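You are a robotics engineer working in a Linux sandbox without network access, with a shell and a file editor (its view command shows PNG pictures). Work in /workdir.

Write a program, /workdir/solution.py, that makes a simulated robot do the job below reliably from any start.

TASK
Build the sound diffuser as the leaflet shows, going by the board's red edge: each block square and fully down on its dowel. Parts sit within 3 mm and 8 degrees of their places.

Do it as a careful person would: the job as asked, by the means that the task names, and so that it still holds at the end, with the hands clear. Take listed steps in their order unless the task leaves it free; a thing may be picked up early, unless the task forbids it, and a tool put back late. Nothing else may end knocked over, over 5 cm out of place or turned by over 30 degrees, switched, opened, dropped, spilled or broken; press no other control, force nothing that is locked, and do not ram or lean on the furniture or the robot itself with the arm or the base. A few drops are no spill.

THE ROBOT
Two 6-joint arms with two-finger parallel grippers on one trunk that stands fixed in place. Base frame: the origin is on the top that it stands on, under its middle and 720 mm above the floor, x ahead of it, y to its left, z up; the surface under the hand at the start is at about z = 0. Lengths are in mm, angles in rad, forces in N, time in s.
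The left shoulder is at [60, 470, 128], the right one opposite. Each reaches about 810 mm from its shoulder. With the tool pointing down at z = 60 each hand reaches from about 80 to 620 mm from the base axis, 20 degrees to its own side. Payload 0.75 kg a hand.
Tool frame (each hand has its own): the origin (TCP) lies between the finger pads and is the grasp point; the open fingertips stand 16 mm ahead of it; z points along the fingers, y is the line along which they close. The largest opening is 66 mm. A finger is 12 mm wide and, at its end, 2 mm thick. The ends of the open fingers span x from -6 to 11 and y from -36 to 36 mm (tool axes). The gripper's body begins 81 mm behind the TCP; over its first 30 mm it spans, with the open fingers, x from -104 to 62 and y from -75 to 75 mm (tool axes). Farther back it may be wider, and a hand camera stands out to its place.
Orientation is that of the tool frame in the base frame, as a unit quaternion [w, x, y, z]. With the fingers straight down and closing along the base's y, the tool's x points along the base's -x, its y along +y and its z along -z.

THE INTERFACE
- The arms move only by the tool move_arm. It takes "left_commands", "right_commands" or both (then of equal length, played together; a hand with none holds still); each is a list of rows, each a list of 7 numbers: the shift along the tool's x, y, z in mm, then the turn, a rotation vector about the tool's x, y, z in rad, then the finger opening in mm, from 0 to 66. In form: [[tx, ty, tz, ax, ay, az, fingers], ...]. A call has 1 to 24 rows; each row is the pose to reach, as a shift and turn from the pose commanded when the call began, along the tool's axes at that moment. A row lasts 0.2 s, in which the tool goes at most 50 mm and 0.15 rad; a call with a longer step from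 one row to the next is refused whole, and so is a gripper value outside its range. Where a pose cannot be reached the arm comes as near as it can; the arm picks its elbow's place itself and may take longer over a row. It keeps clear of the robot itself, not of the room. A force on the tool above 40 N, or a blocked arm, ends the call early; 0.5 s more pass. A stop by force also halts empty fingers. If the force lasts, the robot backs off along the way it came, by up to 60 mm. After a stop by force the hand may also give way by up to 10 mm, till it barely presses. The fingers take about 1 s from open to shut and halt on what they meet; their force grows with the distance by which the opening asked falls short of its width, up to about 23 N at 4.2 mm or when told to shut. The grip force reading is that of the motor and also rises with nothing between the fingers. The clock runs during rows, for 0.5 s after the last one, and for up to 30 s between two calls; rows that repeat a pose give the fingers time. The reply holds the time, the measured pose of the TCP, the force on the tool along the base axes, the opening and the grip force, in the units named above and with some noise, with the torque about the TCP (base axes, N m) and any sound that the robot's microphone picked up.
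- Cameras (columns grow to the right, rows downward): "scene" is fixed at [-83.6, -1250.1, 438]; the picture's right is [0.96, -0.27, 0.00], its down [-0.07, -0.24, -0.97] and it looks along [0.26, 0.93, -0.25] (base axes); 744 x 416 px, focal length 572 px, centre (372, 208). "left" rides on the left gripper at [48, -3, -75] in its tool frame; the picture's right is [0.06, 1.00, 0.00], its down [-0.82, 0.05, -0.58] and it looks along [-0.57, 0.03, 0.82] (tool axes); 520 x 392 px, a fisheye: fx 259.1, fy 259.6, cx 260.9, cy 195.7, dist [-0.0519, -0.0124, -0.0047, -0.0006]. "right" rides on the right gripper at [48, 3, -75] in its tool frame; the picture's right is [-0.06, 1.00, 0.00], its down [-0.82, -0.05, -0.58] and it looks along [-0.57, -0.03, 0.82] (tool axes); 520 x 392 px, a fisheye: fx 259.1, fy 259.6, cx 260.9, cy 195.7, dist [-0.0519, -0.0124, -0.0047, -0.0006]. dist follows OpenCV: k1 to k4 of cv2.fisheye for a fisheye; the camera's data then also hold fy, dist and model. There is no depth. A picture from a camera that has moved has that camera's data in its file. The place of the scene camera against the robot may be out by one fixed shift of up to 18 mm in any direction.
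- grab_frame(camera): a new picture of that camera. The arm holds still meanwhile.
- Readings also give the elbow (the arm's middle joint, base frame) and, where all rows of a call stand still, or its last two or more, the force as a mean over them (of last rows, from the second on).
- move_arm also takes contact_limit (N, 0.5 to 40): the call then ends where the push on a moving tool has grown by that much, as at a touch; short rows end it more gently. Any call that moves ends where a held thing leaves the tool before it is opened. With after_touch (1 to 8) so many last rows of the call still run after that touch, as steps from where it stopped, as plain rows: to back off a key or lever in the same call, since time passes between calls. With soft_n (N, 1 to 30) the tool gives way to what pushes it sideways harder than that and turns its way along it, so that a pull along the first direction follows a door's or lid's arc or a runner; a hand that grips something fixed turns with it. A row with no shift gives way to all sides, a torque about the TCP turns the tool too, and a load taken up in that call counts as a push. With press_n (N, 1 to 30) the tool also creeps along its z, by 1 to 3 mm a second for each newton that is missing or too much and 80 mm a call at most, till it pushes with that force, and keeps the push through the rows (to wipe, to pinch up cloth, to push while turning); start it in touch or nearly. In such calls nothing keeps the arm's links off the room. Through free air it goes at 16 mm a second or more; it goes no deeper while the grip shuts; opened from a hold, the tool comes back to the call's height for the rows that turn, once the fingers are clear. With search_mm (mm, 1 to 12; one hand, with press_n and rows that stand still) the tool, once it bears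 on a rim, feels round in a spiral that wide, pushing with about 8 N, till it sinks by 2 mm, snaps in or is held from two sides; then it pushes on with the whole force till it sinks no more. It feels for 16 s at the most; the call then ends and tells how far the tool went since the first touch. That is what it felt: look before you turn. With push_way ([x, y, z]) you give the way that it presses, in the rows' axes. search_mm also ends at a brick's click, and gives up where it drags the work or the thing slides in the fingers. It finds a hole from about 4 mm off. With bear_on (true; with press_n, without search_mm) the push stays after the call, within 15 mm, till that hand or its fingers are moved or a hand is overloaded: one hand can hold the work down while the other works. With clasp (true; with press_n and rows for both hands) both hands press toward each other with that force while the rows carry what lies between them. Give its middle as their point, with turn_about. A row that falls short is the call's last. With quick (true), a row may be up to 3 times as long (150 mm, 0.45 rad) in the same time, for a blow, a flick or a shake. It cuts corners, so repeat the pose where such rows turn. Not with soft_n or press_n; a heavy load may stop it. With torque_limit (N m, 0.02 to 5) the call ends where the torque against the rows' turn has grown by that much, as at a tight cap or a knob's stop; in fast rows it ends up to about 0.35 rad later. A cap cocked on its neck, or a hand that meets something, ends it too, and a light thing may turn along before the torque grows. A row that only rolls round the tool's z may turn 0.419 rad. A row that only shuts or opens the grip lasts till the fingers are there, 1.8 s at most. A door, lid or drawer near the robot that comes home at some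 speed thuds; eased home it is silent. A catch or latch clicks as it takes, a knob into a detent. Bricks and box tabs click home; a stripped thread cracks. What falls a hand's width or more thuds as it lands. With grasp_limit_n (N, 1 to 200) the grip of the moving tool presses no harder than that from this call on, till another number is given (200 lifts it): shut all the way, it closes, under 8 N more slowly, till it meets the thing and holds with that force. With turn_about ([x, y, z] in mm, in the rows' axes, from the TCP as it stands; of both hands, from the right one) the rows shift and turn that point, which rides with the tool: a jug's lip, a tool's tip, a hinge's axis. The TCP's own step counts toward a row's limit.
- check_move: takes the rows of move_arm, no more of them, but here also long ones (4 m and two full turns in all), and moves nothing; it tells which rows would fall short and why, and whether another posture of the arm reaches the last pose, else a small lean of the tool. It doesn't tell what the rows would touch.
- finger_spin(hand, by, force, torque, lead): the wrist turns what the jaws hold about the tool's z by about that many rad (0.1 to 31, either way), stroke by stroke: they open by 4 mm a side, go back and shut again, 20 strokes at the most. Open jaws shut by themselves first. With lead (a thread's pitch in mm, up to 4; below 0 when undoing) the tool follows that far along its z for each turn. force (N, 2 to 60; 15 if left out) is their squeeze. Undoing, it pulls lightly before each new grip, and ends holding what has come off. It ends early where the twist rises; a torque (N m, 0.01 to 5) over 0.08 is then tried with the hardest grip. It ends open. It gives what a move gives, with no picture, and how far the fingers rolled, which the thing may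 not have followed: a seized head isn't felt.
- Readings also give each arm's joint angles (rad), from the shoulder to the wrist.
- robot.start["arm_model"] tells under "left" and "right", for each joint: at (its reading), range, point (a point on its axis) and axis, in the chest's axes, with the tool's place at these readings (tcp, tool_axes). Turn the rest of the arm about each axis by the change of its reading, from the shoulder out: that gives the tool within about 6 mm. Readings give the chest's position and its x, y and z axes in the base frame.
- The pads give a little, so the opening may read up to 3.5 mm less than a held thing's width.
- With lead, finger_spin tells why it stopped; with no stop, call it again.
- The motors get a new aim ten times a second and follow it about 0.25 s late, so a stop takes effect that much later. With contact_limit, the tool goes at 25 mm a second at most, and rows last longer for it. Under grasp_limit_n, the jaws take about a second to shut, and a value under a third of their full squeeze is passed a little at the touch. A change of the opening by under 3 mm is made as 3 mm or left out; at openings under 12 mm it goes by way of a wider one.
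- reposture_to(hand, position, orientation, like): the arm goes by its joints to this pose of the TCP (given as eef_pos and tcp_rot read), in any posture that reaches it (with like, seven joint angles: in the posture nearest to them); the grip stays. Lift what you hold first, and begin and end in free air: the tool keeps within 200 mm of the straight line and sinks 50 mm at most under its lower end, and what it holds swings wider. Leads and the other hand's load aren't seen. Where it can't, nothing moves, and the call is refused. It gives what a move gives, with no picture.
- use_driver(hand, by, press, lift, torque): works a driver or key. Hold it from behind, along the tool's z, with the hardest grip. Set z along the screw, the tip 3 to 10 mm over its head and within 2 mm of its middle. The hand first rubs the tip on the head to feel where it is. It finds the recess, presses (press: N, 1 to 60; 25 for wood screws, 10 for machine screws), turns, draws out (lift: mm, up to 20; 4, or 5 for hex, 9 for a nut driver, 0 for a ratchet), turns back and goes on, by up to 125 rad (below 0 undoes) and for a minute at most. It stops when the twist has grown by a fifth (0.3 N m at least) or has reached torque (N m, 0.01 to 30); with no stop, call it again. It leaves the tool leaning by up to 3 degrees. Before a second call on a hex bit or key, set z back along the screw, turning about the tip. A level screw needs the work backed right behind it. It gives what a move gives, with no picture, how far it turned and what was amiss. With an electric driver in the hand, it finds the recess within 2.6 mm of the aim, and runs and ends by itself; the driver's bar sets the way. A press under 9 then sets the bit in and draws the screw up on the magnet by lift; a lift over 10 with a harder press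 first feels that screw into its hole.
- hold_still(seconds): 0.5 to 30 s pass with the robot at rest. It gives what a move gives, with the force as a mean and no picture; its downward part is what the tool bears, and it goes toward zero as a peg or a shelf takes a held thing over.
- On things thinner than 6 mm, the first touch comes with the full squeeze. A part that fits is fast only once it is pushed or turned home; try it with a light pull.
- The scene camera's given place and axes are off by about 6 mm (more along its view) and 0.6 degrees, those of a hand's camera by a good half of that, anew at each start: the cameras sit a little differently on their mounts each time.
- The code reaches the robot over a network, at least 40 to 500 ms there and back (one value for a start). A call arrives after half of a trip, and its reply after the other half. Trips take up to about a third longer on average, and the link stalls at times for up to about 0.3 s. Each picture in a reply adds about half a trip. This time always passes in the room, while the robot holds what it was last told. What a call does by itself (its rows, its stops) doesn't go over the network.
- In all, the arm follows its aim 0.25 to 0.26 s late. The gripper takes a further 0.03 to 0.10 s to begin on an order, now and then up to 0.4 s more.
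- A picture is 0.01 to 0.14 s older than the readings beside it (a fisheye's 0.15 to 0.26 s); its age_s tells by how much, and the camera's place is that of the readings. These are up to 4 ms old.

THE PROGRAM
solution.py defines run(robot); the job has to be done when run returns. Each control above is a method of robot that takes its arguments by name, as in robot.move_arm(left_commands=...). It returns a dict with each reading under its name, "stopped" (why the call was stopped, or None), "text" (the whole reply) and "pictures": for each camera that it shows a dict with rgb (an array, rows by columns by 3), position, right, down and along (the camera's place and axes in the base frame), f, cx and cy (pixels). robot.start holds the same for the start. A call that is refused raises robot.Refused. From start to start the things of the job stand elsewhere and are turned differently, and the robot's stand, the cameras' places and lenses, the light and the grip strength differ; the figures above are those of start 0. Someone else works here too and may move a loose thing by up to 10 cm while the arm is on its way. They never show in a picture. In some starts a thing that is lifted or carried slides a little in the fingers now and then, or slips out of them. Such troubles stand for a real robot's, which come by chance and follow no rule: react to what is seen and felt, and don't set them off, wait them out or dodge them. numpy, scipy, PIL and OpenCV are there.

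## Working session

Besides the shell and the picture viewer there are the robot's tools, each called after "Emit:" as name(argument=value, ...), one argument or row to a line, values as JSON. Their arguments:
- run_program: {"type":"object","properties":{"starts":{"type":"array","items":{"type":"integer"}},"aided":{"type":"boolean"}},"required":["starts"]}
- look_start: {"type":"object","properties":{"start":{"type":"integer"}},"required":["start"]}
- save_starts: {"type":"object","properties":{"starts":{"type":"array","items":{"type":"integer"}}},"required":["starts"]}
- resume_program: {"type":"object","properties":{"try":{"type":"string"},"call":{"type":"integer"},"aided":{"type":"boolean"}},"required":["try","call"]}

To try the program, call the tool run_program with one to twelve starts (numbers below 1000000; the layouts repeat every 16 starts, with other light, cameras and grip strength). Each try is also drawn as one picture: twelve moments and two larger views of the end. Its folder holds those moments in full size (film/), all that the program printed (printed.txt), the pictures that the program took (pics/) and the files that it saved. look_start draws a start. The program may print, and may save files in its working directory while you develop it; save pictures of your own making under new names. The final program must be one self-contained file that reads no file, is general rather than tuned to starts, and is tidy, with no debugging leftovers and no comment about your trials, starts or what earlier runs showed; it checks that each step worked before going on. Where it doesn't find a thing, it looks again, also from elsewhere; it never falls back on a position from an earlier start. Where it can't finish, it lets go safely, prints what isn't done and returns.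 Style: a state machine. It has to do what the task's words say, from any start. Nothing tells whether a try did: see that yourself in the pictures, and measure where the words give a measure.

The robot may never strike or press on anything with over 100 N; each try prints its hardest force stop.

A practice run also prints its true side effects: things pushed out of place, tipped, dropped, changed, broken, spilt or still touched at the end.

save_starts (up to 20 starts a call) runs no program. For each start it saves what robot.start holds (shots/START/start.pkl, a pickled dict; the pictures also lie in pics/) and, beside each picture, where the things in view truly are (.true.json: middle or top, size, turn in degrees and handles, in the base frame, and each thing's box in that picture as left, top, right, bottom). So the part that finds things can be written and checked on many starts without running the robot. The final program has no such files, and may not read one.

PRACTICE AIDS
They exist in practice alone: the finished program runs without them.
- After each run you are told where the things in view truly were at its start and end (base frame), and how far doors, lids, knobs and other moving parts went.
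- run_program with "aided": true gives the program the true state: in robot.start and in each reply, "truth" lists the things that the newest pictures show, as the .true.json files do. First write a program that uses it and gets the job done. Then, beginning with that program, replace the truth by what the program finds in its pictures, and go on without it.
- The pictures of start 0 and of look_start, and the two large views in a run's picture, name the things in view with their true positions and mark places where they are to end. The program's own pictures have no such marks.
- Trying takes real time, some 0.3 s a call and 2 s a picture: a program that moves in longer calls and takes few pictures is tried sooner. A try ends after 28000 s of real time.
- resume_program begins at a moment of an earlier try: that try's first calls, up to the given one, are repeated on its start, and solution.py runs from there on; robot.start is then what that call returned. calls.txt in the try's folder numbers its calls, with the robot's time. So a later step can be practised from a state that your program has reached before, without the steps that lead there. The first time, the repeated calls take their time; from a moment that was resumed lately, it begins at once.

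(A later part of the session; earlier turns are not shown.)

```bash
cd /workdir && cat src/4_view.py src/5_arm.py
```

```text
def colour_features(rgb):
    logs = np.log(np.asarray(rgb, np.float32) + 12)
    return logs @ np.array([[1, 14, 0], [1, -14, 11], [1, 0, -11]], np.float32)


def swatch_features(swatches):
    return colour_features([list(bytes.fromhex(swatch)) for swatch in swatches.split()])


def colour_table():
    """For each of 64 x 64 x 64 colours, the chance that it is a surface of each kind."""
    levels = ((np.arange(64) + 0.5) / 4) ** 2
    features = colour_features(grid(levels, levels, levels))
    table = np.full((len(features), len(SWATCHES)), 1e-12, np.float32)
    for kind, swatches in SWATCHES.items():
        for swatch in swatch_features(swatches):
            table[:, kind] += np.exp(-np.minimum(((features - swatch) ** 2).sum(1), 60))
    return table / table.sum(1, keepdims=True)


COLOUR_TABLE = colour_table()
FINGER_OUTLINE = np.array([[10, 0, 16], [-3, 0, 16], [10, 3, 16], [30, 0, -47], [30, 24, -47],
                           [30, 30, -65], [30, 0, -65], [-23, 5, -59], [-23, 5, -76],
                           [12, 60, -74], [15, 45, -58], [-23, 40, -76]], float)
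EDGE_MIDDLES = np.array([m for m in grid(*[(-1, 0, 1)] * 3) if np.abs(m).sum() == 2])
EDGE_AXES = 1 - np.abs(EDGE_MIDDLES)
BOX_OUTLINE = np.r_[EDGE_MIDDLES, grid(*[(-1, 1)] * 3)]


def colour_index(rgb):
    level = (4 * np.sqrt(np.clip(rgb, 0, 255))).astype(np.int32)
    return level[..., 0] * 4096 + level[..., 1] * 64 + level[..., 2]


def white_of(views):
    """The camera's colour cast, from the lit and nearly grey parts of its pictures."""
    rgb = np.concatenate([view.raw[:150][view.free[:150]][::7] for view in views]) + 1.0
    low, high = rgb.min(1), rgb.max(1)
    rgb = rgb[(high < 235) & (low > 70) & (low > 0.72 * high)]
    return np.median(rgb / rgb.mean(1, keepdims=True), 0) if len(rgb) else np.ones(3)


class View:
    """A picture of a hand's fisheye camera, with the joint readings that go with it."""

    def __init__(self, picture, arm):
        self.arm = arm
        axes = np.array([picture["right"], picture["down"], picture["along"]]).T
        camera = pose(picture["position"], Rotation.from_matrix(axes).as_matrix())
        self.q = backward(inverse(arm.shoulder) @ camera @ inverse(arm.mount))
        self.focal = np.array([picture["f"], picture["fy"]])
        self.middle = np.array([picture["cx"], picture["cy"]])
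        self.distortion = np.r_[np.array(picture["dist"])[::-1], 1]
        self.raw = np.asarray(picture["rgb"])
        self.free = self.unhidden()
        self.develop(arm.white)
        self.place()

    def develop(self, white):
        self.rgb = (self.raw / white).astype(np.float32)
        self.index = colour_index(cv2.GaussianBlur(self.rgb, (0, 0), 0.8))

    def place(self):
        """Takes over the arm's latest calibration."""
        self.T = self.arm.camera.world(self.q)
        self.origin = self.T[:3, 3]

    def unhidden(self):
        """The pixels that are inside the lens's circle and not on a finger."""
        fingers = np.zeros(self.raw.shape[:2], np.uint8)
        share = np.linspace(0, 1, 7)[:, None, None, None]
        for sign in (1, -1):
            corners = (FINGER_OUTLINE + [0, self.arm.width / 2, 0]) * [1, sign, 1]
            points = (corners * share + corners[:, None] * (1 - share)).reshape(-1, 3)
            pixels = self.pixels(apply(inverse(self.arm.camera.local), points))
            cv2.fillConvexPoly(fingers, cv2.convexHull(pixels.astype(np.int32)), 1)
        lens = cv2.circle(np.zeros_like(fingers), self.middle.astype(int).tolist(), 255, 1, -1)
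        lens[[0, -1]] = lens[:, [0, -1]] = 0
        return lens > cv2.dilate(fingers, np.ones((7, 7), np.uint8))

    def pixels(self, points):
        radius = np.hypot(points[..., 0], points[..., 1]) + 1e-9
        angle = np.arctan2(radius, points[..., 2])
        bent = angle * np.polyval(self.distortion, np.minimum(angle, 1.3) ** 2)
        return points[..., :2] * (bent / radius)[..., None] * self.focal + self.middle

    def project(self, points):
        return self.pixels((points - self.origin) @ self.T[:3, :3])

    def rays(self, pixels):
        flat = (pixels - self.middle) / self.focal
        bent = np.linalg.norm(flat, axis=-1, keepdims=True) + 1e-9
        angles = np.linspace(0, 1.3, 300)
        angle = np.interp(bent, angles * np.polyval(self.distortion, angles ** 2), angles)
        return np.concatenate([flat * np.sin(angle) / bent, np.cos(angle)], -1) @ self.T[:3, :3].T

    def at(self, pixels):
        """Row and column indices for the pixels; outside the picture, those of its border."""
        whole = np.clip(pixels + 0.5, 0, np.array(self.free.shape[::-1]) - 1).astype(int)
        return whole[..., 1], whole[..., 0]

    def colours(self, pixels):
        return cv2.remap(self.rgb, pixels.astype(np.float32), None, cv2.INTER_LINEAR,
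                         borderMode=cv2.BORDER_REPLICATE)

    def silhouette(self, block):
        """A mask of the pixels that the block covers."""
        points = apply(block.world(self.q), BOX_OUTLINE * block.box.half + block.box.centre)
        hull = cv2.convexHull((self.project(points) * 16).astype(np.int32))
        mask = np.zeros(self.free.shape, np.uint8)
        ahead = ((points - self.origin) @ self.T[:3, 2]).min() > 0
        return cv2.fillConvexPoly(mask, hull, 1, shift=4) if ahead else mask

    def clear_of(self, blocks):
        """The free pixels that none of these blocks covers."""
        return self.free & (sum(map(self.silhouette, blocks)) == 0)


Edges = namedtuple("Edges", "box unit normal target weight")


def edge_samples(view, solids):
    """Points on the edges that face the camera: their box, place, direction and share."""
    eye = np.einsum("bi,bij->bj", view.origin - solids.centre, solids.R)
    facing = (eye[:, None] * EDGE_MIDDLES > solids.half[:, None]).any(2)
    sight = EDGE_MIDDLES * solids.half[:, None] - eye[:, None]
    span = np.linalg.norm(np.cross(sight, 2 * EDGE_AXES * solids.half[:, None]), axis=2)
    counts = np.minimum(span / (sight ** 2).sum(2) * view.focal[0] / 5, 50).astype(int)
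    counts = (counts * facing * ~np.isin(solids.kind, (DOWEL, PAPER))[:, None]).ravel()
    edge = np.repeat(np.arange(len(counts)), counts)
    along = (np.arange(len(edge)) - (np.cumsum(counts) - counts)[edge] + 1) / (counts[edge] + 1)
    unit = EDGE_MIDDLES[edge % 12] + EDGE_AXES[edge % 12] * (2 * along - 1)[:, None]

    dowels = np.flatnonzero(solids.kind == DOWEL)
    around = np.array([90, 90, -90, -90, 135, 180, -135]) * DEG
    angle = (np.arctan2(eye[dowels, 1], eye[dowels, 0])[:, None] + around).ravel()
    height = np.tile([0.3, -0.3, 0.3, -0.3, 0.75, 0.75, 0.75], len(dowels))
    return (np.r_[edge // 12, np.repeat(dowels, len(around))],
            np.r_[unit, np.c_[np.cos(angle), np.sin(angle), height]],
            np.r_[EDGE_AXES[edge % 12], np.c_[-np.sin(angle), np.cos(angle), 0 * height]],
            np.r_[1 / (1 + counts[edge] / 6), np.full(len(angle), 0.3)])


def find_edges(view, solids, reach):
    """Looks up to reach pixels across each expected edge for the expected change of colour."""
    box, unit, direction, share = edge_samples(view, solids)
    points = solids.points(box, unit)
    pixels = view.project(points)
    tangent = view.project(solids.points(box, unit + 0.01 * direction)) - pixels
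    tangent /= np.linalg.norm(tangent, axis=1, keepdims=True) + 1e-12
    normal = tangent[:, ::-1] * [1, -1]
    use = np.flatnonzero(view.free[view.at(pixels + 3 * normal)]
                         & view.free[view.at(pixels - 3 * normal)])

    across = np.array([-2.5, -0.6, 0, 0.6, 2.5])[:, None, None]
    rays = view.rays(pixels[use] + across * normal[use]).reshape(-1, 3)
    kinds, depth = (a.reshape(5, -1) for a in solids.cast(view.origin, rays))
    plain = ((depth[2] > np.linalg.norm(points[use] - view.origin, axis=1) - 1.5)
             & (kinds[0] == kinds[1]) & (kinds[3] == kinds[4]))
    dowel = solids.kind[box[use]] == DOWEL
    wider = view.project(solids.points(box[use], unit[use] * [1.2, 1.2, 1]))
    outward = ((wider - pixels[use]) * normal[use]).sum(1) > 0
    before = np.where(dowel & outward, DOWEL, kinds[1])
    after = np.where(dowel & ~outward, DOWEL, kinds[3])
    plain &= np.where(before == after, (before < RED) & (reach <= 3), ~dowel | (reach <= 6))
    use, before, after = use[plain], before[plain], after[plain]
    if not len(use):
        return None

    steps = np.arange(-reach - 4, reach + 5)
    line = pixels[use, None] + steps[:, None] * normal[use, None]
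    colours = sum(view.colours(line + a * tangent[use, None]) for a in (-1.5, 0, 1.5)) / 3
    offset, quality = best_step(colours, before, after, any_colour=reach <= 3)
    return Edges(box[use], unit[use], normal[use], pixels[use] + offset[:, None] * normal[use],
                 share[use] * np.clip((quality - 0.18) / 0.32, 0, 1))


def best_step(colours, before, after, any_colour):
    """Where each line of colours turns from one kind to the other, and how clearly."""
    def shifted(a, by):
        return a[:, 4 + by:a.shape[1] - 4 + by]

    index = colour_index(colours)
    first, second = (COLOUR_TABLE[index, LOOKS_LIKE[kind, None]] for kind in (before, after))
    leaning = (second - first) / (first + second + 0.02)
    turn = np.clip(sum(shifted(leaning, i) - shifted(leaning, -i) for i in (1, 2, 3)) / 6, 0, 1)
    turn = np.maximum(turn, 0.45 * any_colour)
    slope = np.linalg.norm(np.roll(colours, -1, 1) - np.roll(colours, 1, 1), axis=2)
    left, centre, right = (shifted(slope, i) for i in (-1, 0, 1))
    contrast = centre / (shifted(colours, 0).mean(2) + 25)
    quality = turn * contrast / (contrast + 0.12) * (centre >= np.maximum(left, right))
    places = np.arange(quality.shape[1]) - quality.shape[1] // 2
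    best = np.arange(len(quality)), (quality * (1 - 0.3 * (places / places[-1]) ** 2)).argmax(1)
    fine = np.clip(0.5 * (left - right) / np.minimum(left - 2 * centre + right, -1e-6), -0.5, 0.5)
    return (places + fine)[best], quality[best]


class Filter:
    """An iterated Kalman filter over the frames, with six numbers for each."""

    def __init__(self):
        self.spans = {}
        self.cov = np.zeros((0, 0))

    def reset(self, frame, sigma, about=None):
        if frame not in self.spans:
            self.spans[frame] = slice(len(self.cov), len(self.cov) + 6)
            self.cov = np.pad(self.cov, (0, 6))
        self.cov[self.spans[frame]] = 0
        self.cov[:, self.spans[frame]] = 0
        self.loosen(frame, sigma, about)

    def remove(self, frame):
        span = self.spans.pop(frame)
        self.cov = np.delete(np.delete(self.cov, span, 0), span, 1)
        self.spans = {other: slice(6 * i, 6 * i + 6) for i, other in enumerate(self.spans)}

    def save(self):
        return dict(self.spans), self.cov.copy(), [frame.local for frame in self.spans]

    def restore(self, saved, keep_poses=False):
        self.spans, self.cov = dict(saved[0]), saved[1].copy()
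        if not keep_poses:
            for frame, local in zip(self.spans, saved[2]):
                frame.local = local

    def loosen(self, frame, sigma, about=None):
        """Adds doubt (mm and degrees) along the frame's axes, or those of the pose about."""
        root = np.diag(np.multiply(sigma, frame.UNITS))
        if about is not None:
            root = adjoint(inverse(frame.world()) @ about) @ root
        self.cov[self.spans[frame], self.spans[frame]] += root @ root.T

    def motion(self, frame, q):
        """How all the numbers of the filter move this frame."""
        M = np.zeros((6, len(self.cov)))
        while frame is not None:
            if frame in self.spans:
                M[:, self.spans[frame]] = frame.twists(q)
            frame = frame.parent
        return M

    def linearise(self, view, boxes, edges):
        """How far each edge is off in pixels, and how the filter's numbers change that."""
        points = Solids(boxes, view.q).points(edges.box, edges.unit)
        pixels = view.project(points)
        slope = np.stack([((view.project(points + 0.01 * axis) - pixels) * edges.normal).sum(1)
                          for axis in np.eye(3)], 1) * 100
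        slope = np.c_[slope, np.cross(points, slope)]
        J = -slope @ self.motion(view.arm.camera, view.q)
        for frame in {boxes[i].frame for i in np.unique(edges.box)}:
            rows = np.array([box.frame is frame for box in boxes])[edges.box]
            J[rows] += slope[rows] @ self.motion(frame, view.q)
        return ((edges.target - pixels) * edges.normal).sum(1), J

    def update(self, view, boxes, reaches):
        """Fits the frames to the edges in the picture, over shorter and shorter reaches.

        Returns, for each frame, how many of its edge points fit and how many were expected.
        """
        start = {frame: frame.local for frame in self.spans}
        change, cov = np.zeros(len(self.cov)), self.cov
        view.place()
        for reach in reaches:
            edges = find_edges(view, Solids(boxes, view.q), reach)
            if edges is None:
                return Counter(), Counter()
            off, J = self.linearise(view, boxes, edges)
            wanted = off + J @ change
            for scale in (reach / 2, reach / 3):
                weight = edges.weight / (1 + (off / scale) ** 2) ** 2 / 0.3
                cov = np.linalg.solve(np.eye(len(cov)) + self.cov @ (J.T * weight @ J), self.cov)
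                change = cov @ (J.T @ (weight * wanted))
                off = wanted - J @ change
            for frame, span in self.spans.items():
                frame.adjust(start[frame], change[span])
            view.place()
        self.cov = (cov + cov.T) / 2
        fits = (np.abs(off) < 1) & (edges.weight > 0)
        return (Counter(boxes[i].frame for i in edges.box[fits]),
                Counter(boxes[i].frame for i in edges.box))


# ---------------------------------------------------------------- the arms

SAG = np.array([0, 4.5, 3.4, 13, 15, 0]) * 1e-5  # per mm of the hand's lever on each joint
PLAY = np.array([3.8, 12.5, 8, 1.5, 1.5, 4]) * 1e-3  # how far each joint trails its aim
ROW_SHIFT, ROW_TURN = 42, 0.12
WRIST_REACH = 592
FOOT_RADIUS, FOOT_TOP = 117, 85  # the space round an arm's foot that its hand may not enter
LEFT_LIMIT = 588  # a wall may stand right beside the left arm's foot
SHUT, OPEN, WIDE_OPEN = 0, 56, 66


class Blocked(Exception):
    """A move was stopped or fell short."""


def sag(q):
    T, points, axes = forward(q)
    return SAG * (np.cross(points[3] + 80 * T[:3, 2] - points, [0, 0, -1]) * axes).sum(1)


def follow(q, pull):
    """Where sticky joints come to rest when they are pulled toward these angles."""
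    return np.clip(q, pull - PLAY, pull + PLAY)


def difference(now, goal):
    """The shift and turn, along the table's axes, from one pose to the other."""
    return np.r_[goal[:3, 3] - now[:3, 3], rot_vector(goal[:3, :3] @ now[:3, :3].T)]


class Arm:
    """One arm: its calibration, and moves that allow for its soft and sticky joints."""

    def __init__(self, robot, hand):
        self.robot, self.hand = robot, hand
        self.side = 1 if hand == "left" else -1
        self.shoulder = pose((60, 470 * self.side, 128))
        self.mount = pose((47.9, -2.88 * self.side, -74.9), rot_z(-0.06 * self.side)
                          @ rot_y(-np.arctan2(0.575, 0.8182)) @ rot_z(np.pi / 2))
        self.base = Frame(self.shoulder)
        self.joints = Joints(self.base)
        self.tool = Frame(pose(), self.joints)
        self.camera = Frame(self.mount, self.tool)
        self.white = np.ones(3)
        self.width = self.opening = WIDE_OPEN
        self.aim, self.bias = np.zeros(6), np.zeros(6)
        self.force = np.zeros(3)

    def outlook(self, x, y, z, heading, tilt):
        """A tool pose from figures (mm and degrees) that are mirrored for the right arm."""
        return tool_pose((x, y * self.side, z), -heading * self.side * DEG, tilt * DEG)

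    def picture(self):
        view = View(self.robot.grab_frame(camera=self.hand)["pictures"][self.hand], self)
        self.joints.read = view.q
        return view

    def note(self, reply):
        R = Rotation.from_quat(np.roll(reply[f"{self.hand}_tcp_rot"], -1)).as_matrix()
        self.joints.read = backward(inverse(self.shoulder) @ pose(reply[f"{self.hand}_eef_pos"], R))
        self.width = reply[f"{self.hand}_grip_width"]
        self.force = np.array(reply[f"{self.hand}_contact_force"])
        if reply.get("stopped") or any("out of reach" in key for key in reply):
            self.aim = self.joints.read - sag(self.joints.read)
            raise Blocked(reply.get("stopped") or "out of reach")

    def solve(self, T):
        """The joint readings at which the tool truly has this pose."""
        return (backward(inverse(self.base.local) @ T @ inverse(self.tool.local))
                - self.joints.local)

    def elbow_room(self, q):
        """How far the back of the upper arm is from the limit on the left."""
        corner = rot_z(q[0]) @ rot_y(q[1]) @ [-10, 50, 320]
        return LEFT_LIMIT - self.shoulder[1, 3] - corner[1]

    def foot_room(self, T, points):
        """How far these points of the tool are from the space round the arm's foot."""
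        x, y, z = apply(forward(self.solve(T))[0], points).T
        return np.maximum(np.hypot(x, y) - FOOT_RADIUS, z + self.shoulder[2, 3] - FOOT_TOP).min()

    def leaned_into_reach(self, T):
        """The pose with the tool leaning outward if it is too far, and inward if too near."""
        out = T[:3, 3] - self.base.local[:3, 3]
        lean = rot(np.cross(out, [0, 0, 1]) / np.hypot(*out[:2]) * 0.5 * DEG)
        for _ in range(100):
            if np.linalg.norm(out - HAND_LENGTH * T[:3, 2]) > WRIST_REACH:
                T = pose(T[:3, 3], lean @ T[:3, :3])
            elif self.elbow_room(self.solve(T)) < 0:
                T = pose(T[:3, 3], lean.T @ T[:3, :3])
            else:
                break
        return T

    def reposture(self, T):
        """Goes to the pose by the joints; this also settles what the arm is aiming at."""
        aim = self.solve(self.leaned_into_reach(T))
        T = self.shoulder @ forward(aim)[0]
        signs = [-self.side, 1, 1, -self.side, 1, -self.side]
        reply = self.robot.reposture_to(
            hand=self.hand, position=T[:3, 3].tolist(), like=np.insert(aim * signs, 2, 0).tolist(),
            orientation=np.roll(Rotation.from_matrix(T[:3, :3]).as_quat(), 1).tolist())
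        self.aim = aim
        self.note(reply)

    def send(self, aims):
        """Plays these joint aims, one to a row or more, and learns from where the joints end."""
        path, expected = [], self.joints.read
        for last, aim in zip([self.aim, *aims], aims):
            step = np.linalg.norm(difference(forward(last)[0], forward(aim)[0]).reshape(2, 3), axis=1)
            path.extend(np.linspace(last, aim, 2 + int(max(step / (48, 0.14))))[1:])
            expected = follow(expected, aim + sag(aim) + self.bias)
        for first in range(0, len(path), 24):
            part, origin = path[first:first + 24], inverse(forward(self.aim)[0])
            rows = [[*difference(pose(), origin @ forward(aim)[0]).tolist(), self.opening]
                    for aim in part]
            reply = self.robot.move_arm(**{f"{self.hand}_commands": rows})
            self.aim = part[-1]
            self.note(reply)
        self.bias = np.clip(self.bias + 0.5 * (self.joints.read - expected), -0.012, 0.012)

    def set_fingers(self, opening):
        rows = 2 + int(abs(opening - self.width) / 14)
        self.opening = opening
        self.send([self.aim] * rows)

    def line(self, start, end, shares):
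        """Poses along a straight line; the wrist turns the way that its joints allow."""
        first, last = (self.solve(self.leaned_into_reach(T)) for T in (start, end))
        small = np.linalg.norm(difference(start, end)[:2]) < 30 and abs(last[5] - first[5]) < 1
        return [self.leaned_into_reach(pose(
            start[:3, 3] + share * (end - start)[:3, 3],
            rot(share * difference(start, end)[3:]) @ start[:3, :3] if small
            else self.tool.world(first + share * (last - first))[:3, :3])) for share in shares]

    def travel(self, *stations, pace=1.0):
        """Moves the tool straight from pose to pose, easing in and out at each."""
        start, mark, aims = self.tool.world(), self.joints.read, []
        way = np.clip((self.aim + sag(mark) + self.bias - mark) / PLAY, -1, 1)
        for end in stations:
            rough = self.line(start, end, np.linspace(0, 1, 9))
            steps = np.array([difference(*pair).reshape(2, 3) for pair in zip(rough, rough[1:])])
            rows = (np.linalg.norm(steps, axis=2) / (ROW_SHIFT, ROW_TURN)).max(1).sum() / pace
            ramp = [0.15, 0.45]
            strides = np.r_[ramp, np.ones(max(0, int(np.ceil(rows - 1.3)))), ramp[::-1], 0.06]
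            for T in self.line(start, end, np.cumsum(strides) / strides.sum()):
                q = self.solve(T)
                way, mark = np.where(np.abs(q - mark) > 0.002, (np.sign(q - mark), q), (way, mark))
                aims.append(q - sag(q) - self.bias + PLAY * way)
            start = end
        self.send(aims)

    def jacobian(self, frame):
        """How each joint shifts and turns a frame that rides on the tool."""
        return adjoint(pose(-frame.world()[:3, 3])) @ self.joints.twists(None)

    def nudge(self, frame, goal, square=True):
        """A short move that takes a frame riding on the tool to the goal, allowing for play.

        The arm makes small turns coarsely, so it squares the frame only where that is well off.
        """
        q, wanted = self.joints.read, difference(frame.world(), goal)
        turn = wanted[3:] * (square and np.linalg.norm(wanted[3:]) > 1.2 * DEG)
        to_joints, effect = np.linalg.inv(self.jacobian(self.tool)), self.jacobian(frame)[:3]
        pull = self.aim + sag(q) + self.bias + to_joints[:, 3:] @ turn
        shift = plain = wanted[:3] + np.cross(turn, difference(frame.world(), self.tool.world())[:3])
        for stride in (1.2, 0.4, 0.1):
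            tries = shift + grid(range(-7, 8), range(-7, 8), range(-20, 21)) * stride
            miss = (follow(q, pull + tries @ to_joints[:, :3].T) - q) @ effect.T - wanted[:3]
            shift = tries[(miss ** 2 @ [4, 4, 1] + 0.01 * ((tries - plain) ** 2).sum(1)).argmin()]
        T, axes = forward(self.aim)[0], self.base.local[:3, :3]
        rows = 2 + int(np.linalg.norm(shift) / 5)
        shares = (1 - np.cos(np.linspace(0, np.pi, rows + 1)[1:])) / 2
        self.send([backward(pose(T[:3, 3] + share * shift @ axes, rot(share * turn @ axes) @ T[:3, :3]))
                   for share in shares])

    def steer(self, frame, goal, within, height_within=2.0):
        """Nudges till the frame, which rides on the tool, is at the goal."""
        for _ in range(6):
            off = difference(frame.world(), goal)
            if (np.hypot(*off[:2]) < within and abs(off[2]) < height_within
                    and np.linalg.norm(off[3:]) < 2 * DEG):
                break
            self.nudge(frame, goal)
```

```bash
cd /workdir && cat src/6_finding.py src/7_scene.py
```

```text
# ---------------------------------------------------------------- finding things

# How the plan's squares look in shade and light.
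PRINTED = {
    YELLOW: "412f1a 533c21 906a3a a67f42 ba9650",
    BLUE: "1a1c20 222628 333f49 3d4d63",
    ORANGE: "482414 6a301c 8f4129 af4f2f",
    BROWN: "1e120f 2b1d1a 4b3b37 524039",
}


def find_board(view):
    """The board's pose by its red edge and pale floor, or None."""
    xs, ys, near = np.arange(40, 660, 4), np.arange(-400, 400, 4), np.arange(-144, 145, 4)
    at = view.at(view.project(grid(xs, ys, [22])))
    seen = (COLOUR_TABLE[view.index[at]][:, [RED, FLOOR]] - 0.3) * view.free[at][:, None]
    seen = seen.reshape(len(xs), len(ys), 2).astype(np.float32)
    best, place = 0.15, None
    for yaw in np.arange(0, 360, 4) * DEG:
        x, y, _ = (grid(near, near, [0]) @ rot_z(yaw)).T
        red, floor = np.abs(x + INNER_X + RIM_WIDTH / 2) < 0.7 * RIM_WIDTH, np.abs(x) < INNER_X
        pattern = np.c_[8 * red, floor] * (np.abs(y) < INNER_Y)[:, None]
        pattern = (pattern / pattern.sum()).reshape(len(near), len(near), 2).astype(np.float32)
        _, score, _, (j, i) = cv2.minMaxLoc(cv2.matchTemplate(seen, pattern, cv2.TM_CCORR))
        if score > best:
            best, place = score, pose((xs[i] - near[0], ys[j] - near[0], 0), rot_z(yaw))
    return place


def find_leaflet(views, blocks):
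    """The leaflet, by the dark outline of its plan, or None."""
    along = np.linspace(-0.85, 0.85, 6)
    outward = np.array([[1, 0, 0], [-1, 0, 0], [0, 1, 0], [0, -1, 0]])[:, None]
    unit = outward + outward[..., [1, 0, 2]] * along[:, None]
    outline = Leaflet.printed(unit * [INNER_X + RIM_WIDTH, INNER_Y + RIM_WIDTH, 0])
    lights = [cv2.GaussianBlur(np.log(view.rgb.mean(2) + 12), (0, 0), 1) for view in views]
    masks = [view.clear_of(blocks) for view in views]

    def contrast(feet, R, margin):
        total = count = 0
        for view, light, mask in zip(views, lights, masks):
            paper, ink = (view.at(view.project(feet[:, None, None] + (outline + m * outward) @ R.T))
                          for m in (margin, -margin))
            free = mask[paper] & mask[ink]
            total += (np.tanh(light[paper] - light[ink]) * free).sum(2)
            count += free.sum(2)
        return np.sort(total / (count + 3), 1) @ [0.25, 0.35, 0.25, 0.15]

    def placed(x):
        return pose((x[0], x[1], 0), rot_z(x[2]) @ rot_y(-Leaflet.LEAN))

    feet, tries = grid(np.arange(440, 600, 6), np.arange(-400, 200, 6), [0]), []
    for yaw in np.arange(-15, 16, 7.5) * DEG:
        scores = contrast(feet, placed((0, 0, yaw))[:3, :3], 6)
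        tries.append((scores.max(), *feet[scores.argmax(), :2], yaw))
    rough = np.array(max(tries)[1:])

    def sharpness(change):
        T = placed(rough + change)
        return np.mean([contrast(T[None, :3, 3], T[:3, :3], margin) for margin in (2, 3, 4.5)])

    change, score = climb(sharpness, np.array([4, 4, 4 * DEG]))
    return Leaflet(placed(rough + change)) if score > 0.3 else None


def find_dowels(views, board):
    """The cells where a dowel stands out from the floor on both its sides."""
    points = apply(board.world(), np.array([raised(Board.seat(cell), 10)[:3, 3] for cell in CELLS]))
    votes = np.zeros(len(CELLS))
    for view in views:
        side = np.cross(points - view.origin, [0, 0, 1])
        side *= 2 * DOWEL_RADIUS / np.linalg.norm(side, axis=1, keepdims=True)
        pixels = view.project(np.stack([points, points - side, points + side], 1))
        features = colour_features(view.colours(pixels))
        contrast = np.linalg.norm(features[:, 1:] - features[:, :1], axis=2).min(1)
        votes += (np.minimum(contrast, 2) - 1) * view.free[view.at(pixels)].all(1)
    return [cell for cell, vote in zip(CELLS, votes) if vote > 0]


def read_plan(views, leaflet, cells, blocks):
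    """Which kind of block goes in each of the cells; empty where the pictures leave doubt."""
    def look_of(view, points):
        pixels = view.project(apply(leaflet.world(), Leaflet.printed(points)))
        return (colour_features(np.median(view.colours(pixels), 1)),
                view.clear_of(blocks)[view.at(pixels)].all(1))

    edges = grid(np.array([-1, 1]) * (INNER_X + RIM_WIDTH / 2), range(-80, 81, 20), [0])
    redness = sum((look[0, 1] - look[1, 1]) * seen.all()
                  for look, seen in (look_of(view, edges.reshape(2, -1, 3)) for view in views))
    patch = grid((-9, 0, 9), (-9, 0, 9), [0])
    squares = np.array([Board.seat(cell)[:3, 3] + patch for cell in cells]) * np.sign(redness)
    votes = np.zeros((len(cells), len(PRINTED)))
    for view in views:
        look, seen = look_of(view, squares)
        likeness = np.array([np.exp(-0.5 * ((look[:, None] - swatch_features(s)) ** 2).sum(2)).sum(1)
                             for s in PRINTED.values()]).T
        votes += likeness / (likeness.sum(1, keepdims=True) + 0.003) * seen[:, None]
    second, first = np.sort(votes, 1)[:, -2:].T
    if not redness or (first < 1.5 * second + 0.7).any():
        return {}
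    return {cell: list(PRINTED)[i] for cell, i in zip(cells, votes.argmax(1))}


def in_the_open(view, block, others):
    """The pixels where neither a nearer block nor one of the same colour is in the way."""
    def distance(thing):
        return np.linalg.norm((thing.middle(view.q) - view.origin)[:2])

    def in_the_way(other):
        above = other.middle(view.q)[2] + other.height / 2 > block.middle(view.q)[2] - reach_down
        return other.kind == block.kind or (above and distance(other) < distance(block))

    reach_down = np.abs(block.world(view.q)[2, :3]) @ block.box.half - 8
    return view.clear_of(other for other in others if other is not block and in_the_way(other))


def coverage(view, block, others):
    """How many of the block's pixels are in view, and the share of its colour on and round them."""
    free, mask = in_the_open(view, block, others), view.silhouette(block)
    inside = free & (mask > 0)
    around = free & (cv2.dilate(mask, np.ones((13, 13))) > cv2.dilate(mask, np.ones((5, 5))))
    on, off = (COLOUR_TABLE[view.index[part], block.kind].sum() / (part.sum() + 1)
               for part in (inside, around))
    return inside.sum(), on, off


def match_silhouette(views, block, others, steps, about=None):
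    """Shifts and turns the block till it covers its colour best; returns how well it does.

    steps (mm and degrees) are along the block's axes, or those of the pose about.
    """
    maps = [(2 * COLOUR_TABLE[view.index, block.kind] - 1) * in_the_open(view, block, others)
            for view in views]
    area = sum(int(view.silhouette(block).sum()) for view in views) + 1
    steps = np.multiply(steps, Frame.UNITS)
    ways, steps = np.eye(6)[steps > 0], steps[steps > 0]
    start, pivot = block.local, pose() if about is None else inverse(block.world()) @ about

    def score(x):
        change = x @ ways
        block.local = start @ pivot @ pose(change[:3], rot(change[3:])) @ inverse(pivot)
        masks = [view.silhouette(block) for view in views]
        total = sum(cv2.mean(m, mask)[0] * cv2.countNonZero(mask) for m, mask in zip(maps, masks))
        return total - 0.002 * area * np.abs(x / steps).sum()

    return score(climb(score, steps)[0])


def likely_spots(views, kind, known, height, level):
    """Middles, at this level, of columns in which the views agree on this colour, with scores."""
    xs, ys = np.arange(-40, 690, 5), np.arange(-580, 581, 5)
    hits, looks = np.zeros((2, len(xs) * len(ys)))
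    other_kinds = [k for k in HEIGHTS if k != kind]
    for view in views:
        chance = COLOUR_TABLE[view.index, kind]
        counts = (view.clear_of(block for block in known if block.kind == kind)
                  * (1 - 0.8 * COLOUR_TABLE[:, other_kinds].sum(1)[view.index]))
        ground = grid(xs, ys, [0])
        near = np.linalg.norm(ground - view.origin, axis=1) < 520
        for z in level + np.linspace(-1, 1, 4) * (height / 2 - 6):
            at = view.at(view.project(ground[near] + [0, 0, z]))
            hits[near] += chance[at] * counts[at]
            looks[near] += counts[at]
    hits, looks = (cv2.blur(a.reshape(len(xs), len(ys)), (7, 7)) for a in (hits, looks))
    score = hits / (looks + 1)
    peaks = np.argwhere((score > 0.5) & (score == cv2.dilate(score, np.ones((9, 9)))))
    return sorted(((score[i, j], (xs[i], ys[j], level)) for i, j in peaks), reverse=True)


def best_views(views, block):
    def size(view):
        mask = view.silhouette(block) > 0
        return (mask & view.free).sum() ** 2 / (mask.sum() + 1)

    return sorted(views, key=size)[-3:]


def sureness(views, block, others):
    """How well the block's colour fills its outline and ends there, from 0 to 1."""
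    area, on, off = np.array([coverage(view, block, others) for view in views]).T
    return area @ (on - off) / (area.sum() + 100)


def fitted_blocks(views, kind, spot, known, turns, *rounds):
    """The convincing fits, best first, of a block that starts at the spot with each turn."""
    fits = []
    for R in turns:
        block = Block(kind, pose())
        block.local = block.centred(spot, R)
        views = best_views(views, block)
        scores = [match_silhouette(views, block, known, steps, about=pose(block.middle()))
                  for steps in rounds]
        if sureness(views, block, known) > 0.48:
            fits.append((scores[-1], block))
    return [block for _, block in sorted(fits, key=lambda fit: -fit[0])]


def shows_hole(view, block):
    """Whether the picture shows a hole in the end of the block that is taken for its top."""
    ring = [(*10 * rot_z(angle)[:2, 0], block.height) for angle in np.arange(8) * np.pi / 4]
    points = apply(block.world(), np.array([(0, 0, block.height), *ring]))
    sight, pixels = view.origin - points[0], view.project(points)
    light = view.colours(pixels[None])[0].sum(1)
    return (sight @ block.world()[:3, 2] > 0.3 * np.linalg.norm(sight)
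            and view.free[view.at(pixels)].all() and light[0] < 0.7 * light[1:].min())


# ---------------------------------------------------------------- what is where

ROOM = Frame(pose())
FIXTURES = [Box(GREY, ROOM, (350, 0, -50), (900, 900, 50)),  # the table
            Box(GREY, ROOM, (770, 0, 300), (50, 900, 300)),  # the wall behind it
            Box(GREY, ROOM, (0, 0, 300), (32, 32, 300))]  # the robot's trunk
WIDE, NORMAL, NARROW = (16, 12, 8, 5, 3, 2), (8, 5, 3, 2, 2), (4, 2, 2)
JITTER = [0.3, 0.3, 0.3, 0.07, 0.07, 0.07]
JUST_FOUND = [5, 5, 0, 0, 0, 8]
SEATED = [2.8, 2.5, 4, 6]  # the limits for what Scene.seating gives
STANDING = [rot_z(yaw * DEG) for yaw in (0, 45)]
LYING = [rot_z(yaw * DEG) @ rot_y(np.pi / 2) for yaw in range(0, 360, 45)]


class Scene:
    """The board, the leaflet and the blocks, kept up to date together with the calibration."""

    def __init__(self, arms):
        self.arms, self.filter = arms, Filter()
        self.board, self.leaflet = Board(pose()), None
        self.cells, self.plan, self.blocks = CELLS, {}, []
        self.fit, self.expected = Counter(), Counter()
        self.last_seen = []
        self.doubt_calibration()
        self.doubt_board()

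    def doubt_board(self):
        self.filter.reset(self.board, [50, 50, 0, 0, 0, 20])

    def doubt_calibration(self):
        for arm in self.arms:
            self.filter.reset(arm.base, [5, 5, 2, 0.4, 0.4, 1.2])
            self.filter.reset(arm.joints, [0, 0.5, 0.5, 4, 1.5, 4])
            self.filter.reset(arm.tool, JITTER)
            self.filter.reset(arm.camera, [3, 3, 6, 0.4, 0.4, 0.4])

    def placed(self):
        return {block.cell: block for block in self.blocks if block.cell}

    def loose(self):
        return [block for block in self.blocks if block.parent is None]

    def open_cells(self):
        return [cell for cell in self.cells if cell not in self.placed()]

    def missing(self):
        """How many blocks of each kind are yet to be found; any number till the plan is read."""
        wanted = self.plan.values() or [*HEIGHTS] * len(CELLS)
        return Counter(wanted) - Counter(block.kind for block in self.blocks)

    def boxes(self, without=None):
        return (self.board.boxes(self.open_cells()) + ([self.leaflet.box()] if self.leaflet else [])
                + [block.box for block in self.blocks if block is not without])

    def obstacles(self, without=None):
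        return Solids(self.boxes(without) + FIXTURES)

    def observe(self, view, reaches=NORMAL):
        """Refines the calibration and all that the picture shows."""
        view.arm.tool.local = pose()
        self.filter.reset(view.arm.tool, JITTER)
        self.filter.loosen(view.arm.joints, [0.02, 0.02, 0.02, 0.05, 0.05, 0.05])
        for block in self.loose():
            self.filter.loosen(block, [0.3, 0.3, 0, 0, 0, 0.5], about=pose(block.middle()))
        for block in self.placed().values():
            self.filter.loosen(block, [0, 0, 0, 0, 0, 0.5])
        self.fit, self.expected = self.filter.update(view, self.boxes(), reaches)

    def agreement(self, *frames):
        """The share of these things' edges that the last picture showed where expected."""
        return sum(self.fit[f] for f in frames) / (sum(self.expected[f] for f in frames) + 1)

    def contradicted(self, *frames):
        """Whether enough of these things should have shown, and too little did."""
        return sum(self.expected[f] for f in frames) > 12 and self.agreement(*frames) < 0.4

    def diffuser(self):
        return [self.board, *self.placed().values()]

    def put(self, block, parent, local, sigma, about=None):
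        """Notes that the block now rides on this parent: a tool, the board, or None."""
        if block not in self.blocks:
            self.blocks.append(block)
        block.parent, block.local, block.cell = parent, local, None
        self.filter.reset(block, sigma, about)

    def forget(self, block):
        self.last_seen.append(block.world()[:3, 3])
        self.blocks.remove(block)
        self.filter.remove(block)

    def review(self, views, *rounds):
        """Observes the views together, in rounds that each start from the same doubt."""
        saved = self.filter.save()
        for reaches in rounds:
            self.filter.restore(saved, keep_poses=True)
            fit, expected = Counter(), Counter()
            for view in views:
                self.observe(view, reaches)
                fit, expected = fit + self.fit, expected + self.expected
            self.fit, self.expected = fit, expected
        self.replace_views(views)

    @staticmethod
    def replace_views(views):
        for view in views:
            view.arm.tool.local = pose()
            view.place()

    def sight_board(self, views):
        """The board's pose as one arm's views give it, or None; roughly calibrates that arm."""
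        for first in views:
            first.place()
            place = find_board(first)
            if place is not None:
                saved, self.board.local = self.filter.save(), place
                self.doubt_board()
                self.review([first, *views], WIDE, WIDE)
                found = self.agreement(*self.diffuser()) > 0.5
                self.filter.restore(saved, keep_poses=found)
                if found:
                    return self.board.local
        return None

    def calibrate(self, views, sightings):
        """Brings the two arms to agree on the board, given where each of them saw it."""
        first, second = sightings.values()
        half = difference(first, second) / 2
        self.board.local = pose(first[:3, 3] + half[:3], rot(half[3:]) @ first[:3, :3])
        self.doubt_board()
        for arm, place in sightings.items():
            arm.base.local = self.board.local @ inverse(place) @ arm.base.local
        self.review(views, WIDE, NORMAL)
        self.cells = find_dowels(views, self.board)

    def has_room_for(self, block):
        return self.obstacles(without=block).gaps(block.middle()[None]).min() > 12

    def discover(self, views):
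        """Looks for standing blocks that the plan needs and that aren't known."""
        for kind in sorted(self.missing(), reverse=True):
            height = HEIGHTS[kind]
            for _, spot in likely_spots(views, kind, self.blocks, height, height / 2)[:10]:
                if not self.missing()[kind]:
                    break
                fits = fitted_blocks(views, kind, spot, self.blocks, STANDING, (4, 4, 0, 0, 0, 15))
                if fits and self.has_room_for(fits[0]):
                    self.put(fits[0], None, fits[0].local, JUST_FOUND)

    def rediscover(self, views, kind):
        """Looks for one block that may have come to rest in any way and on anything."""
        spots = [spot for level in range(19, 150, 25)
                 for spot in likely_spots(views, kind, self.blocks, 30, level)]
        before, found = self.filter.save(), []
        for _, spot in sorted(spots, reverse=True)[:4]:
            for block in fitted_blocks(views, kind, spot, self.blocks, STANDING + LYING[:4],
                                       (4, 4, 6, 0, 0, 15), (3, 3, 3, 12, 12, 8))[:3]:
                self.put(block, None, block.local, [4, 4, 4, 8, 8, 8], about=pose(block.middle()))
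                self.review(best_views(views, block), NORMAL, NORMAL)
                if self.has_room_for(block):
                    found.append((self.fit[block] / (self.expected[block] + 15), block))
                self.blocks.remove(block)
                self.filter.restore(before)
                self.replace_views(views)
            share, block = max(found, key=lambda choice: choice[0], default=(0, None))
            if share > 0.7:
                break
        if found and share > 0.5:
            self.leave(block, block.local)
            if any(shows_hole(view, block) for view in views):
                self.turn_over(block)

    def leave(self, block, T):
        """Notes that the block is loose, at about this pose."""
        self.put(block, None, T, [3, 3, 2, 3, 3, 4])
        if block.stands():
            upright = pose(block.middle() * [1, 1, 0], rot_z(np.arctan2(T[1, 0], T[0, 0])))
            self.put(block, None, upright, [3, 3, 0, 0, 0, 4])

    def turn_over(self, block):
        """Notes that the block's hole is at its other end."""
        self.leave(block, block.centred(block.middle(), block.local[:3, :3] @ rot_y(np.pi)))

    def take_stock(self, views):
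        """Finds the blocks in rounds, as each round's blocks improve the calibration."""
        for _ in range(4):
            known = len(self.blocks)
            self.discover(views)
            self.doubt_calibration()
            for block in self.blocks:
                self.filter.reset(block, JUST_FOUND)
            self.review(views, WIDE, NORMAL)
            if len(self.blocks) == known:
                break

    def drop_vanished(self, view):
        """Forgets the loose blocks that should be in the picture and aren't; True if any."""
        gone = []
        for block in self.loose():
            area, on, _ = coverage(view, block, self.blocks)
            if area > 600 and on < 0.45 and self.agreement(block) < 0.4:
                gone.append(block)
        for block in gone:
            self.forget(block)
        return bool(gone)

    def take(self, block, arm, hold):
        """Notes that the fingers have shut on the block, which centres it and may square it."""
        off = difference(pose(), inverse(arm.tool.world()) @ block.world() @ hold)
        if arm.width < SIDE + 2:
            hold = pose(R=rot_z(-skew(hold[:3, 1]))) @ hold
        local = pose(off[:3] * [1, 0, 1], rot_y(off[4])) @ inverse(hold)
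        self.put(block, arm.tool, local, [1.5, 0.6, 1.5, 0.5, 2, 0.5], about=arm.tool.world())

    def observe_holding(self, view, block):
        """Like observe, allowing for the block to have slid between the fingers."""
        tool, before, fits = view.arm.tool.world(), self.filter.save(), []
        for slide, reaches in ((0.3, NORMAL), (3, WIDE + NARROW), (4, WIDE + NARROW)):
            self.filter.restore(before)
            view.place()
            if len(fits) == 2:
                match_silhouette([view], block, self.blocks, (2, 0, 3, 0, 4, 0), about=tool)
            self.filter.loosen(block, slide * np.array([1, 0.1, 1, 0.1, 1.3, 0.1]), about=tool)
            self.observe(view, reaches)
            fits.append((self.agreement(block) - 0.03 * slide, self.filter.save(),
                         self.fit, self.expected))
            if self.agreement(block) > 0.75:
                break
        _, best, self.fit, self.expected = max(fits, key=lambda fit: fit[0])
        self.filter.restore(best)

    def seating(self, block, cell):
        """How far a block on the board is off its seat: aside, up, leaning and turned."""
        off = inverse(Board.seat(cell)) @ block.local
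        return np.array([np.hypot(*off[:2, 3]), off[2, 3], np.arccos(min(off[2, 2], 1)) / DEG,
                         abs(skew(off[:3, 0])) / DEG])

    def judge(self, block, cell):
        """Notes, by what was last seen, whether a block on the board is down on this dowel."""
        if self.contradicted(block):
            self.forget(block)
        elif (self.seating(block, cell) > SEATED).any():
            self.leave(block, block.world())
        else:
            local = Board.seat(cell) @ pose(R=rot_z(skew(block.local[:3, 0])))
            self.put(block, self.board, local, [0.3, 0.3, 0.2, 0.15, 0.15, 1.5])
            block.cell = cell
```

```bash
cd /workdir && cat src/8_planning.py
```

```text
# ---------------------------------------------------------------- planning

Grip = namedtuple("Grip", "arm tilt depth")
Move = namedtuple("Move", "cost arm block hold goal cell")
QUARTERS = [pose(R=rot_z(k * np.pi / 2)) for k in range(4)]
RELAY_COST = 4
MOST_LEAN = 58 * DEG


def hold_of(block, grip):
    """The tool's pose in the frame of a block that it holds with this grip."""
    return tool_pose((0, 0, block.height - grip.depth), 0, grip.tilt * DEG)


def opening_for(hold):
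    return OPEN if abs(skew(hold[:3, 1])) < 8 * DEG else WIDE_OPEN


def hand_points(opening):
    """Points over the fingers, the gripper's body and the cameras, in the tool's frame."""
    sections = [(16, -3, 10, 3), (0, -6, 14, 8), (-12, -9, 18, 12), (-25, -12, 22, 16),
                (-38, -16, 26, 20), (-50, -20, 30, 26), (-62, -23, 30, 40)]
    finger = np.concatenate([grid(np.linspace(low, high, 3), np.linspace(0, out, 3), [z])
                             for z, low, high, out in sections]) + [0, opening / 2, 0]
    return np.r_[finger, finger * [1, -1, 1],
                 grid(range(-30, 31, 15), range(-75, 76, 15), [-78]),
                 grid(range(-104, -30, 15), range(-30, 31, 15), [-81, -125]),
                 grid((34, 48, 62), (-18, 0, 18), [-60, -90])]


HANDS = {opening: hand_points(opening) for opening in (OPEN, WIDE_OPEN)}


def grip_cost(block, grip):
    """Leaning hides the foot of a tall block from the camera, and a deep grip is firmer."""
    return min((grip.tilt / 22) ** 4, 3) * block.height / 100 + 0.4 * (grip.depth < 10)


def cheapest(moves):
    return min(moves, key=lambda move: move.cost, default=None)


def neighbours(scene, cell):
    """The placed blocks round a cell, each with the way in which it lies."""
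    return [((Board.seat(other) - Board.seat(cell))[:2, 3], block)
            for other, block in scene.placed().items()
            if cell and np.abs(np.subtract(other, cell)).max() == 1]


class Planner:
    """Chooses which block goes where, with which hand and grip."""

    def __init__(self, scene, arms):
        self.scene, self.arms = scene, arms
        self.grips = [Grip(*grip) for grip in itertools.product(arms, (0, 10, 20, 28, -12), (6, 15))]
        self.stops = []  # tool poses at which a move has failed

    def awkwardness(self, arm, place, hold, obstacles, rise=25):
        """What it costs to come straight down to a hold on a block at this place; may be inf."""
        T, hand = place @ hold, HANDS[opening_for(hold)]
        if T[2, 2] > -np.cos(MOST_LEAN):
            return np.inf
        q = np.array([arm.solve(raised(T, height)) for height in (0, rise)])
        slack = min((q - JOINT_LOW).min(), (JOINT_HIGH - q).min())
        if slack < 0 or arm.elbow_room(q[1]) < 0:
            return np.inf
        gap = min(obstacles.gaps(apply(T, hand)).min(), arm.foot_room(T, hand))
        if gap < 2.5:
            return np.inf
        stops = sum((np.abs(difference(T, stop)) < [25, 25, 150, 0.1, 0.1, 0.1]).all()
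                    for stop in self.stops)
        return 6 / min(gap, 25) + 0.15 / (slack + 0.1) + 0.1 * abs(q[0, 5]) + 3 * stops

    def ways(self, block, place, grips, turns=QUARTERS, rise=25):
        """For each grip that suits the block at this place: the cost and the best of the turns."""
        obstacles, ways = self.scene.obstacles(without=block), {}
        for grip in grips:
            costs = [self.awkwardness(grip.arm, place, turn @ hold_of(block, grip), obstacles, rise)
                     for turn in turns]
            if np.isfinite(min(costs)):
                ways[grip] = min(costs), turns[np.argmin(costs)]
        return ways

    def pickings(self, block):
        return self.ways(block, block.world(), self.grips)

    def rough_pickings(self, block):
        """The pickings and those that reach in toward an arm's foot, however the block stands."""
        ways = self.pickings(block)
        for arm in self.arms:
            x, y, _ = apply(inverse(block.world()), arm.base.local[:3, 3])
            turns = [pose(R=rot_z(np.arctan2(-y, -x))) @ pose((out, 0, 0)) for out in (4, 9)]
            inward = self.ways(block, block.world(), [Grip(arm, t, 6) for t in (-6, -14, -22)], turns)
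            ways.update({grip: (cost + 3, turn) for grip, (cost, turn) in inward.items()})
        return ways

    def side_grips(self, block):
        return [Grip(arm, sign * tilt, np.interp(tilt, (60, 120), (9, block.height - 9)))
                for arm in self.arms for sign in (-1, 1) for tilt in range(35, 150, 5)]

    def stray_pickings(self, block):
        return self.ways(block, block.world(), self.grips + self.side_grips(block))

    def settings(self, block, cell):
        rise = max([DOWEL_LENGTH] + [other.height for _, other in neighbours(self.scene, cell)])
        place = raised(self.scene.board.world() @ Board.seat(cell), 4)
        return self.ways(block, place, self.grips, rise=rise + 4)

    @staticmethod
    def joined(block, pickings, settings, place, parent=None, cell=None):
        """The cheapest move that picks and sets with one grip, or None."""
        moves = []
        for grip in (grip for grip in pickings if grip in settings):
            (first, taken), (second, given) = pickings[grip], settings[grip]
            moves.append(Move(first + second + grip_cost(block, grip), grip.arm, block,
                              taken @ hold_of(block, grip),
                              Frame(place @ given @ inverse(taken), parent), cell))
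        return cheapest(moves)

    def free_places(self, block, turns):
        """Poses for the block on the table with room around them, those between the arms first."""
        obstacles = Solids(self.scene.boxes() + FIXTURES[1:])
        half = np.abs(turns[0]) @ block.box.half
        spots = grid(range(110, 480, 20), range(-300, 301, 20), [15])
        room = np.array([obstacles.gaps(spot[None]).min() for spot in spots]) - half[:2].max()
        order = np.argsort(np.hypot(spots[:, 0] - 60, 470 + np.abs(spots[:, 1]))
                           - 3 * np.minimum(room, 56))
        return [block.centred((*spots[i, :2], half[2]), R)
                for i in order[room[order] > 26][:60] for R in turns]

    def relay(self, block, pickings, onward=None, turns=STANDING):
        """A move to a free place from which one of the onward ways can follow, or None."""
        onward = dict.fromkeys(self.grips, (0, pose())) if onward is None else onward
        moves = []
        for place in self.free_places(block, turns):
            move = self.joined(block, pickings, self.ways(block, place, pickings), place)
            after = move and self.joined(block, self.ways(block, place, onward), onward, place)
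            if after:
                moves.append(move._replace(cost=move.cost + after.cost))
            if len(moves) == 6:
                break
        return cheapest(moves)

    def next_move(self):
        """The next move, or None: strays are stood up first, then blocks go in from low to tall."""
        scene = self.scene
        for block in scene.loose():
            if not block.stands():
                return self.stand_up(block) or self.make_room(block, self.stray_pickings)
        kind = min((scene.plan[cell] for cell in scene.open_cells()), key=HEIGHTS.get)
        blocks = [block for block in scene.loose() if block.kind == kind]
        cells = [cell for cell in scene.open_cells() if scene.plan[cell] == kind]
        pickings = [self.pickings(block) for block in blocks]
        settings = [self.settings(blocks[0], cell) for cell in cells]
        moves, costs = {}, np.zeros((len(blocks), len(cells)))
        for (i, block), (j, cell) in itertools.product(enumerate(blocks), enumerate(cells)):
            move = self.joined(block, pickings[i], settings[j], Board.seat(cell), scene.board, cell)
            costs[i, j] = RELAY_COST + min([cost + grip_cost(block, grip) for grip, (cost, _)
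                                            in settings[j].items()], default=100)
            if move and move.cost < costs[i, j]:
                moves[i, j], costs[i, j] = move, move.cost
        pairs = sorted(zip(*linear_sum_assignment(costs)), key=lambda pair: costs[pair])
        for i, j in pairs:
            move = moves.get((i, j)) or self.relay(blocks[i], self.rough_pickings(blocks[i]),
                                                   settings[j])
            if move:
                return move
        return self.make_room(blocks[pairs[0][0]], self.rough_pickings)

    def stand_up(self, block):
        """A move that stands the block on the table, or lays it down so that this can follow."""
        pickings, righting = self.stray_pickings(block), {}
        for place in self.free_places(block, STANDING)[:20]:
            righting.update(self.ways(block, place, self.side_grips(block)))
        return self.relay(block, pickings) or self.relay(block, pickings, righting, LYING)

    def make_room(self, block, pickings_of):
        """A move that clears away a neighbour that keeps the hand from the block, or None."""
        scene, blocks = self.scene, self.scene.blocks
        near = sorted(scene.loose(), key=lambda other: np.linalg.norm(other.middle() - block.middle()))
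        for others in itertools.chain(*(itertools.combinations(near[1:6], n) for n in (1, 2, 3))):
            scene.blocks = [other for other in blocks if other not in others]
            helps, scene.blocks = pickings_of(block), blocks
            for other in others if helps else ():
                move = self.relay(other, self.pickings(other))
                if move:
                    return move
        return None

    def put_down(self, block, arm):
        """A move that frees the hand of the block that it holds, or None."""
        obstacles, hold = self.scene.obstacles(without=block), inverse(block.local)
        moves = [Move(self.awkwardness(arm, place @ turn, hold, obstacles) + extra,
                      arm, block, hold, Frame(place @ turn), None)
                 for turns, extra in ((STANDING, 0), (LYING, RELAY_COST))
                 for place in self.free_places(block, turns) for turn in QUARTERS]
        return cheapest(move for move in moves if np.isfinite(move.cost))

    def route(self, arm, end, held=None):
        """Stations that take the hand up, clear across and down to the end."""
        obstacles, start, points = self.scene.obstacles(without=held), arm.tool.world(), HANDS[OPEN]
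        if held:
            outline = grid(*[(-1, 0, 1)] * 2, np.linspace(-1, 1, 5)) * held.box.half
            points = np.r_[points, apply(held.local, outline + held.box.centre)]
        choices = []
        for height, detour in itertools.product(range(70, 290, 20), (0, 90, 180)):
            over = [raised(T, max(0, height - T[2, 3])) for T in (start, end)]
            if detour:
                over.insert(1, pose((-detour, 0, 0)) @ arm.line(*over, [0.5])[0])
            choices.append((height + detour, over))
        best = -np.inf, None
        for _, over in sorted(choices, key=lambda choice: choice[0]):
            gap = min(min(obstacles.gaps(apply(T, points)).min(), arm.foot_room(T, points))
                      for pair in zip(over, over[1:]) for T in arm.line(*pair, np.linspace(0, 1, 14)))
            best = max(best, (gap, over), key=lambda choice: choice[0])
            if gap > 25:
                break
        over = [T for T in best[1]
                if min(np.abs(T - start).max(), np.abs(T - end).max()) > 1]
        return [*over, end]
```

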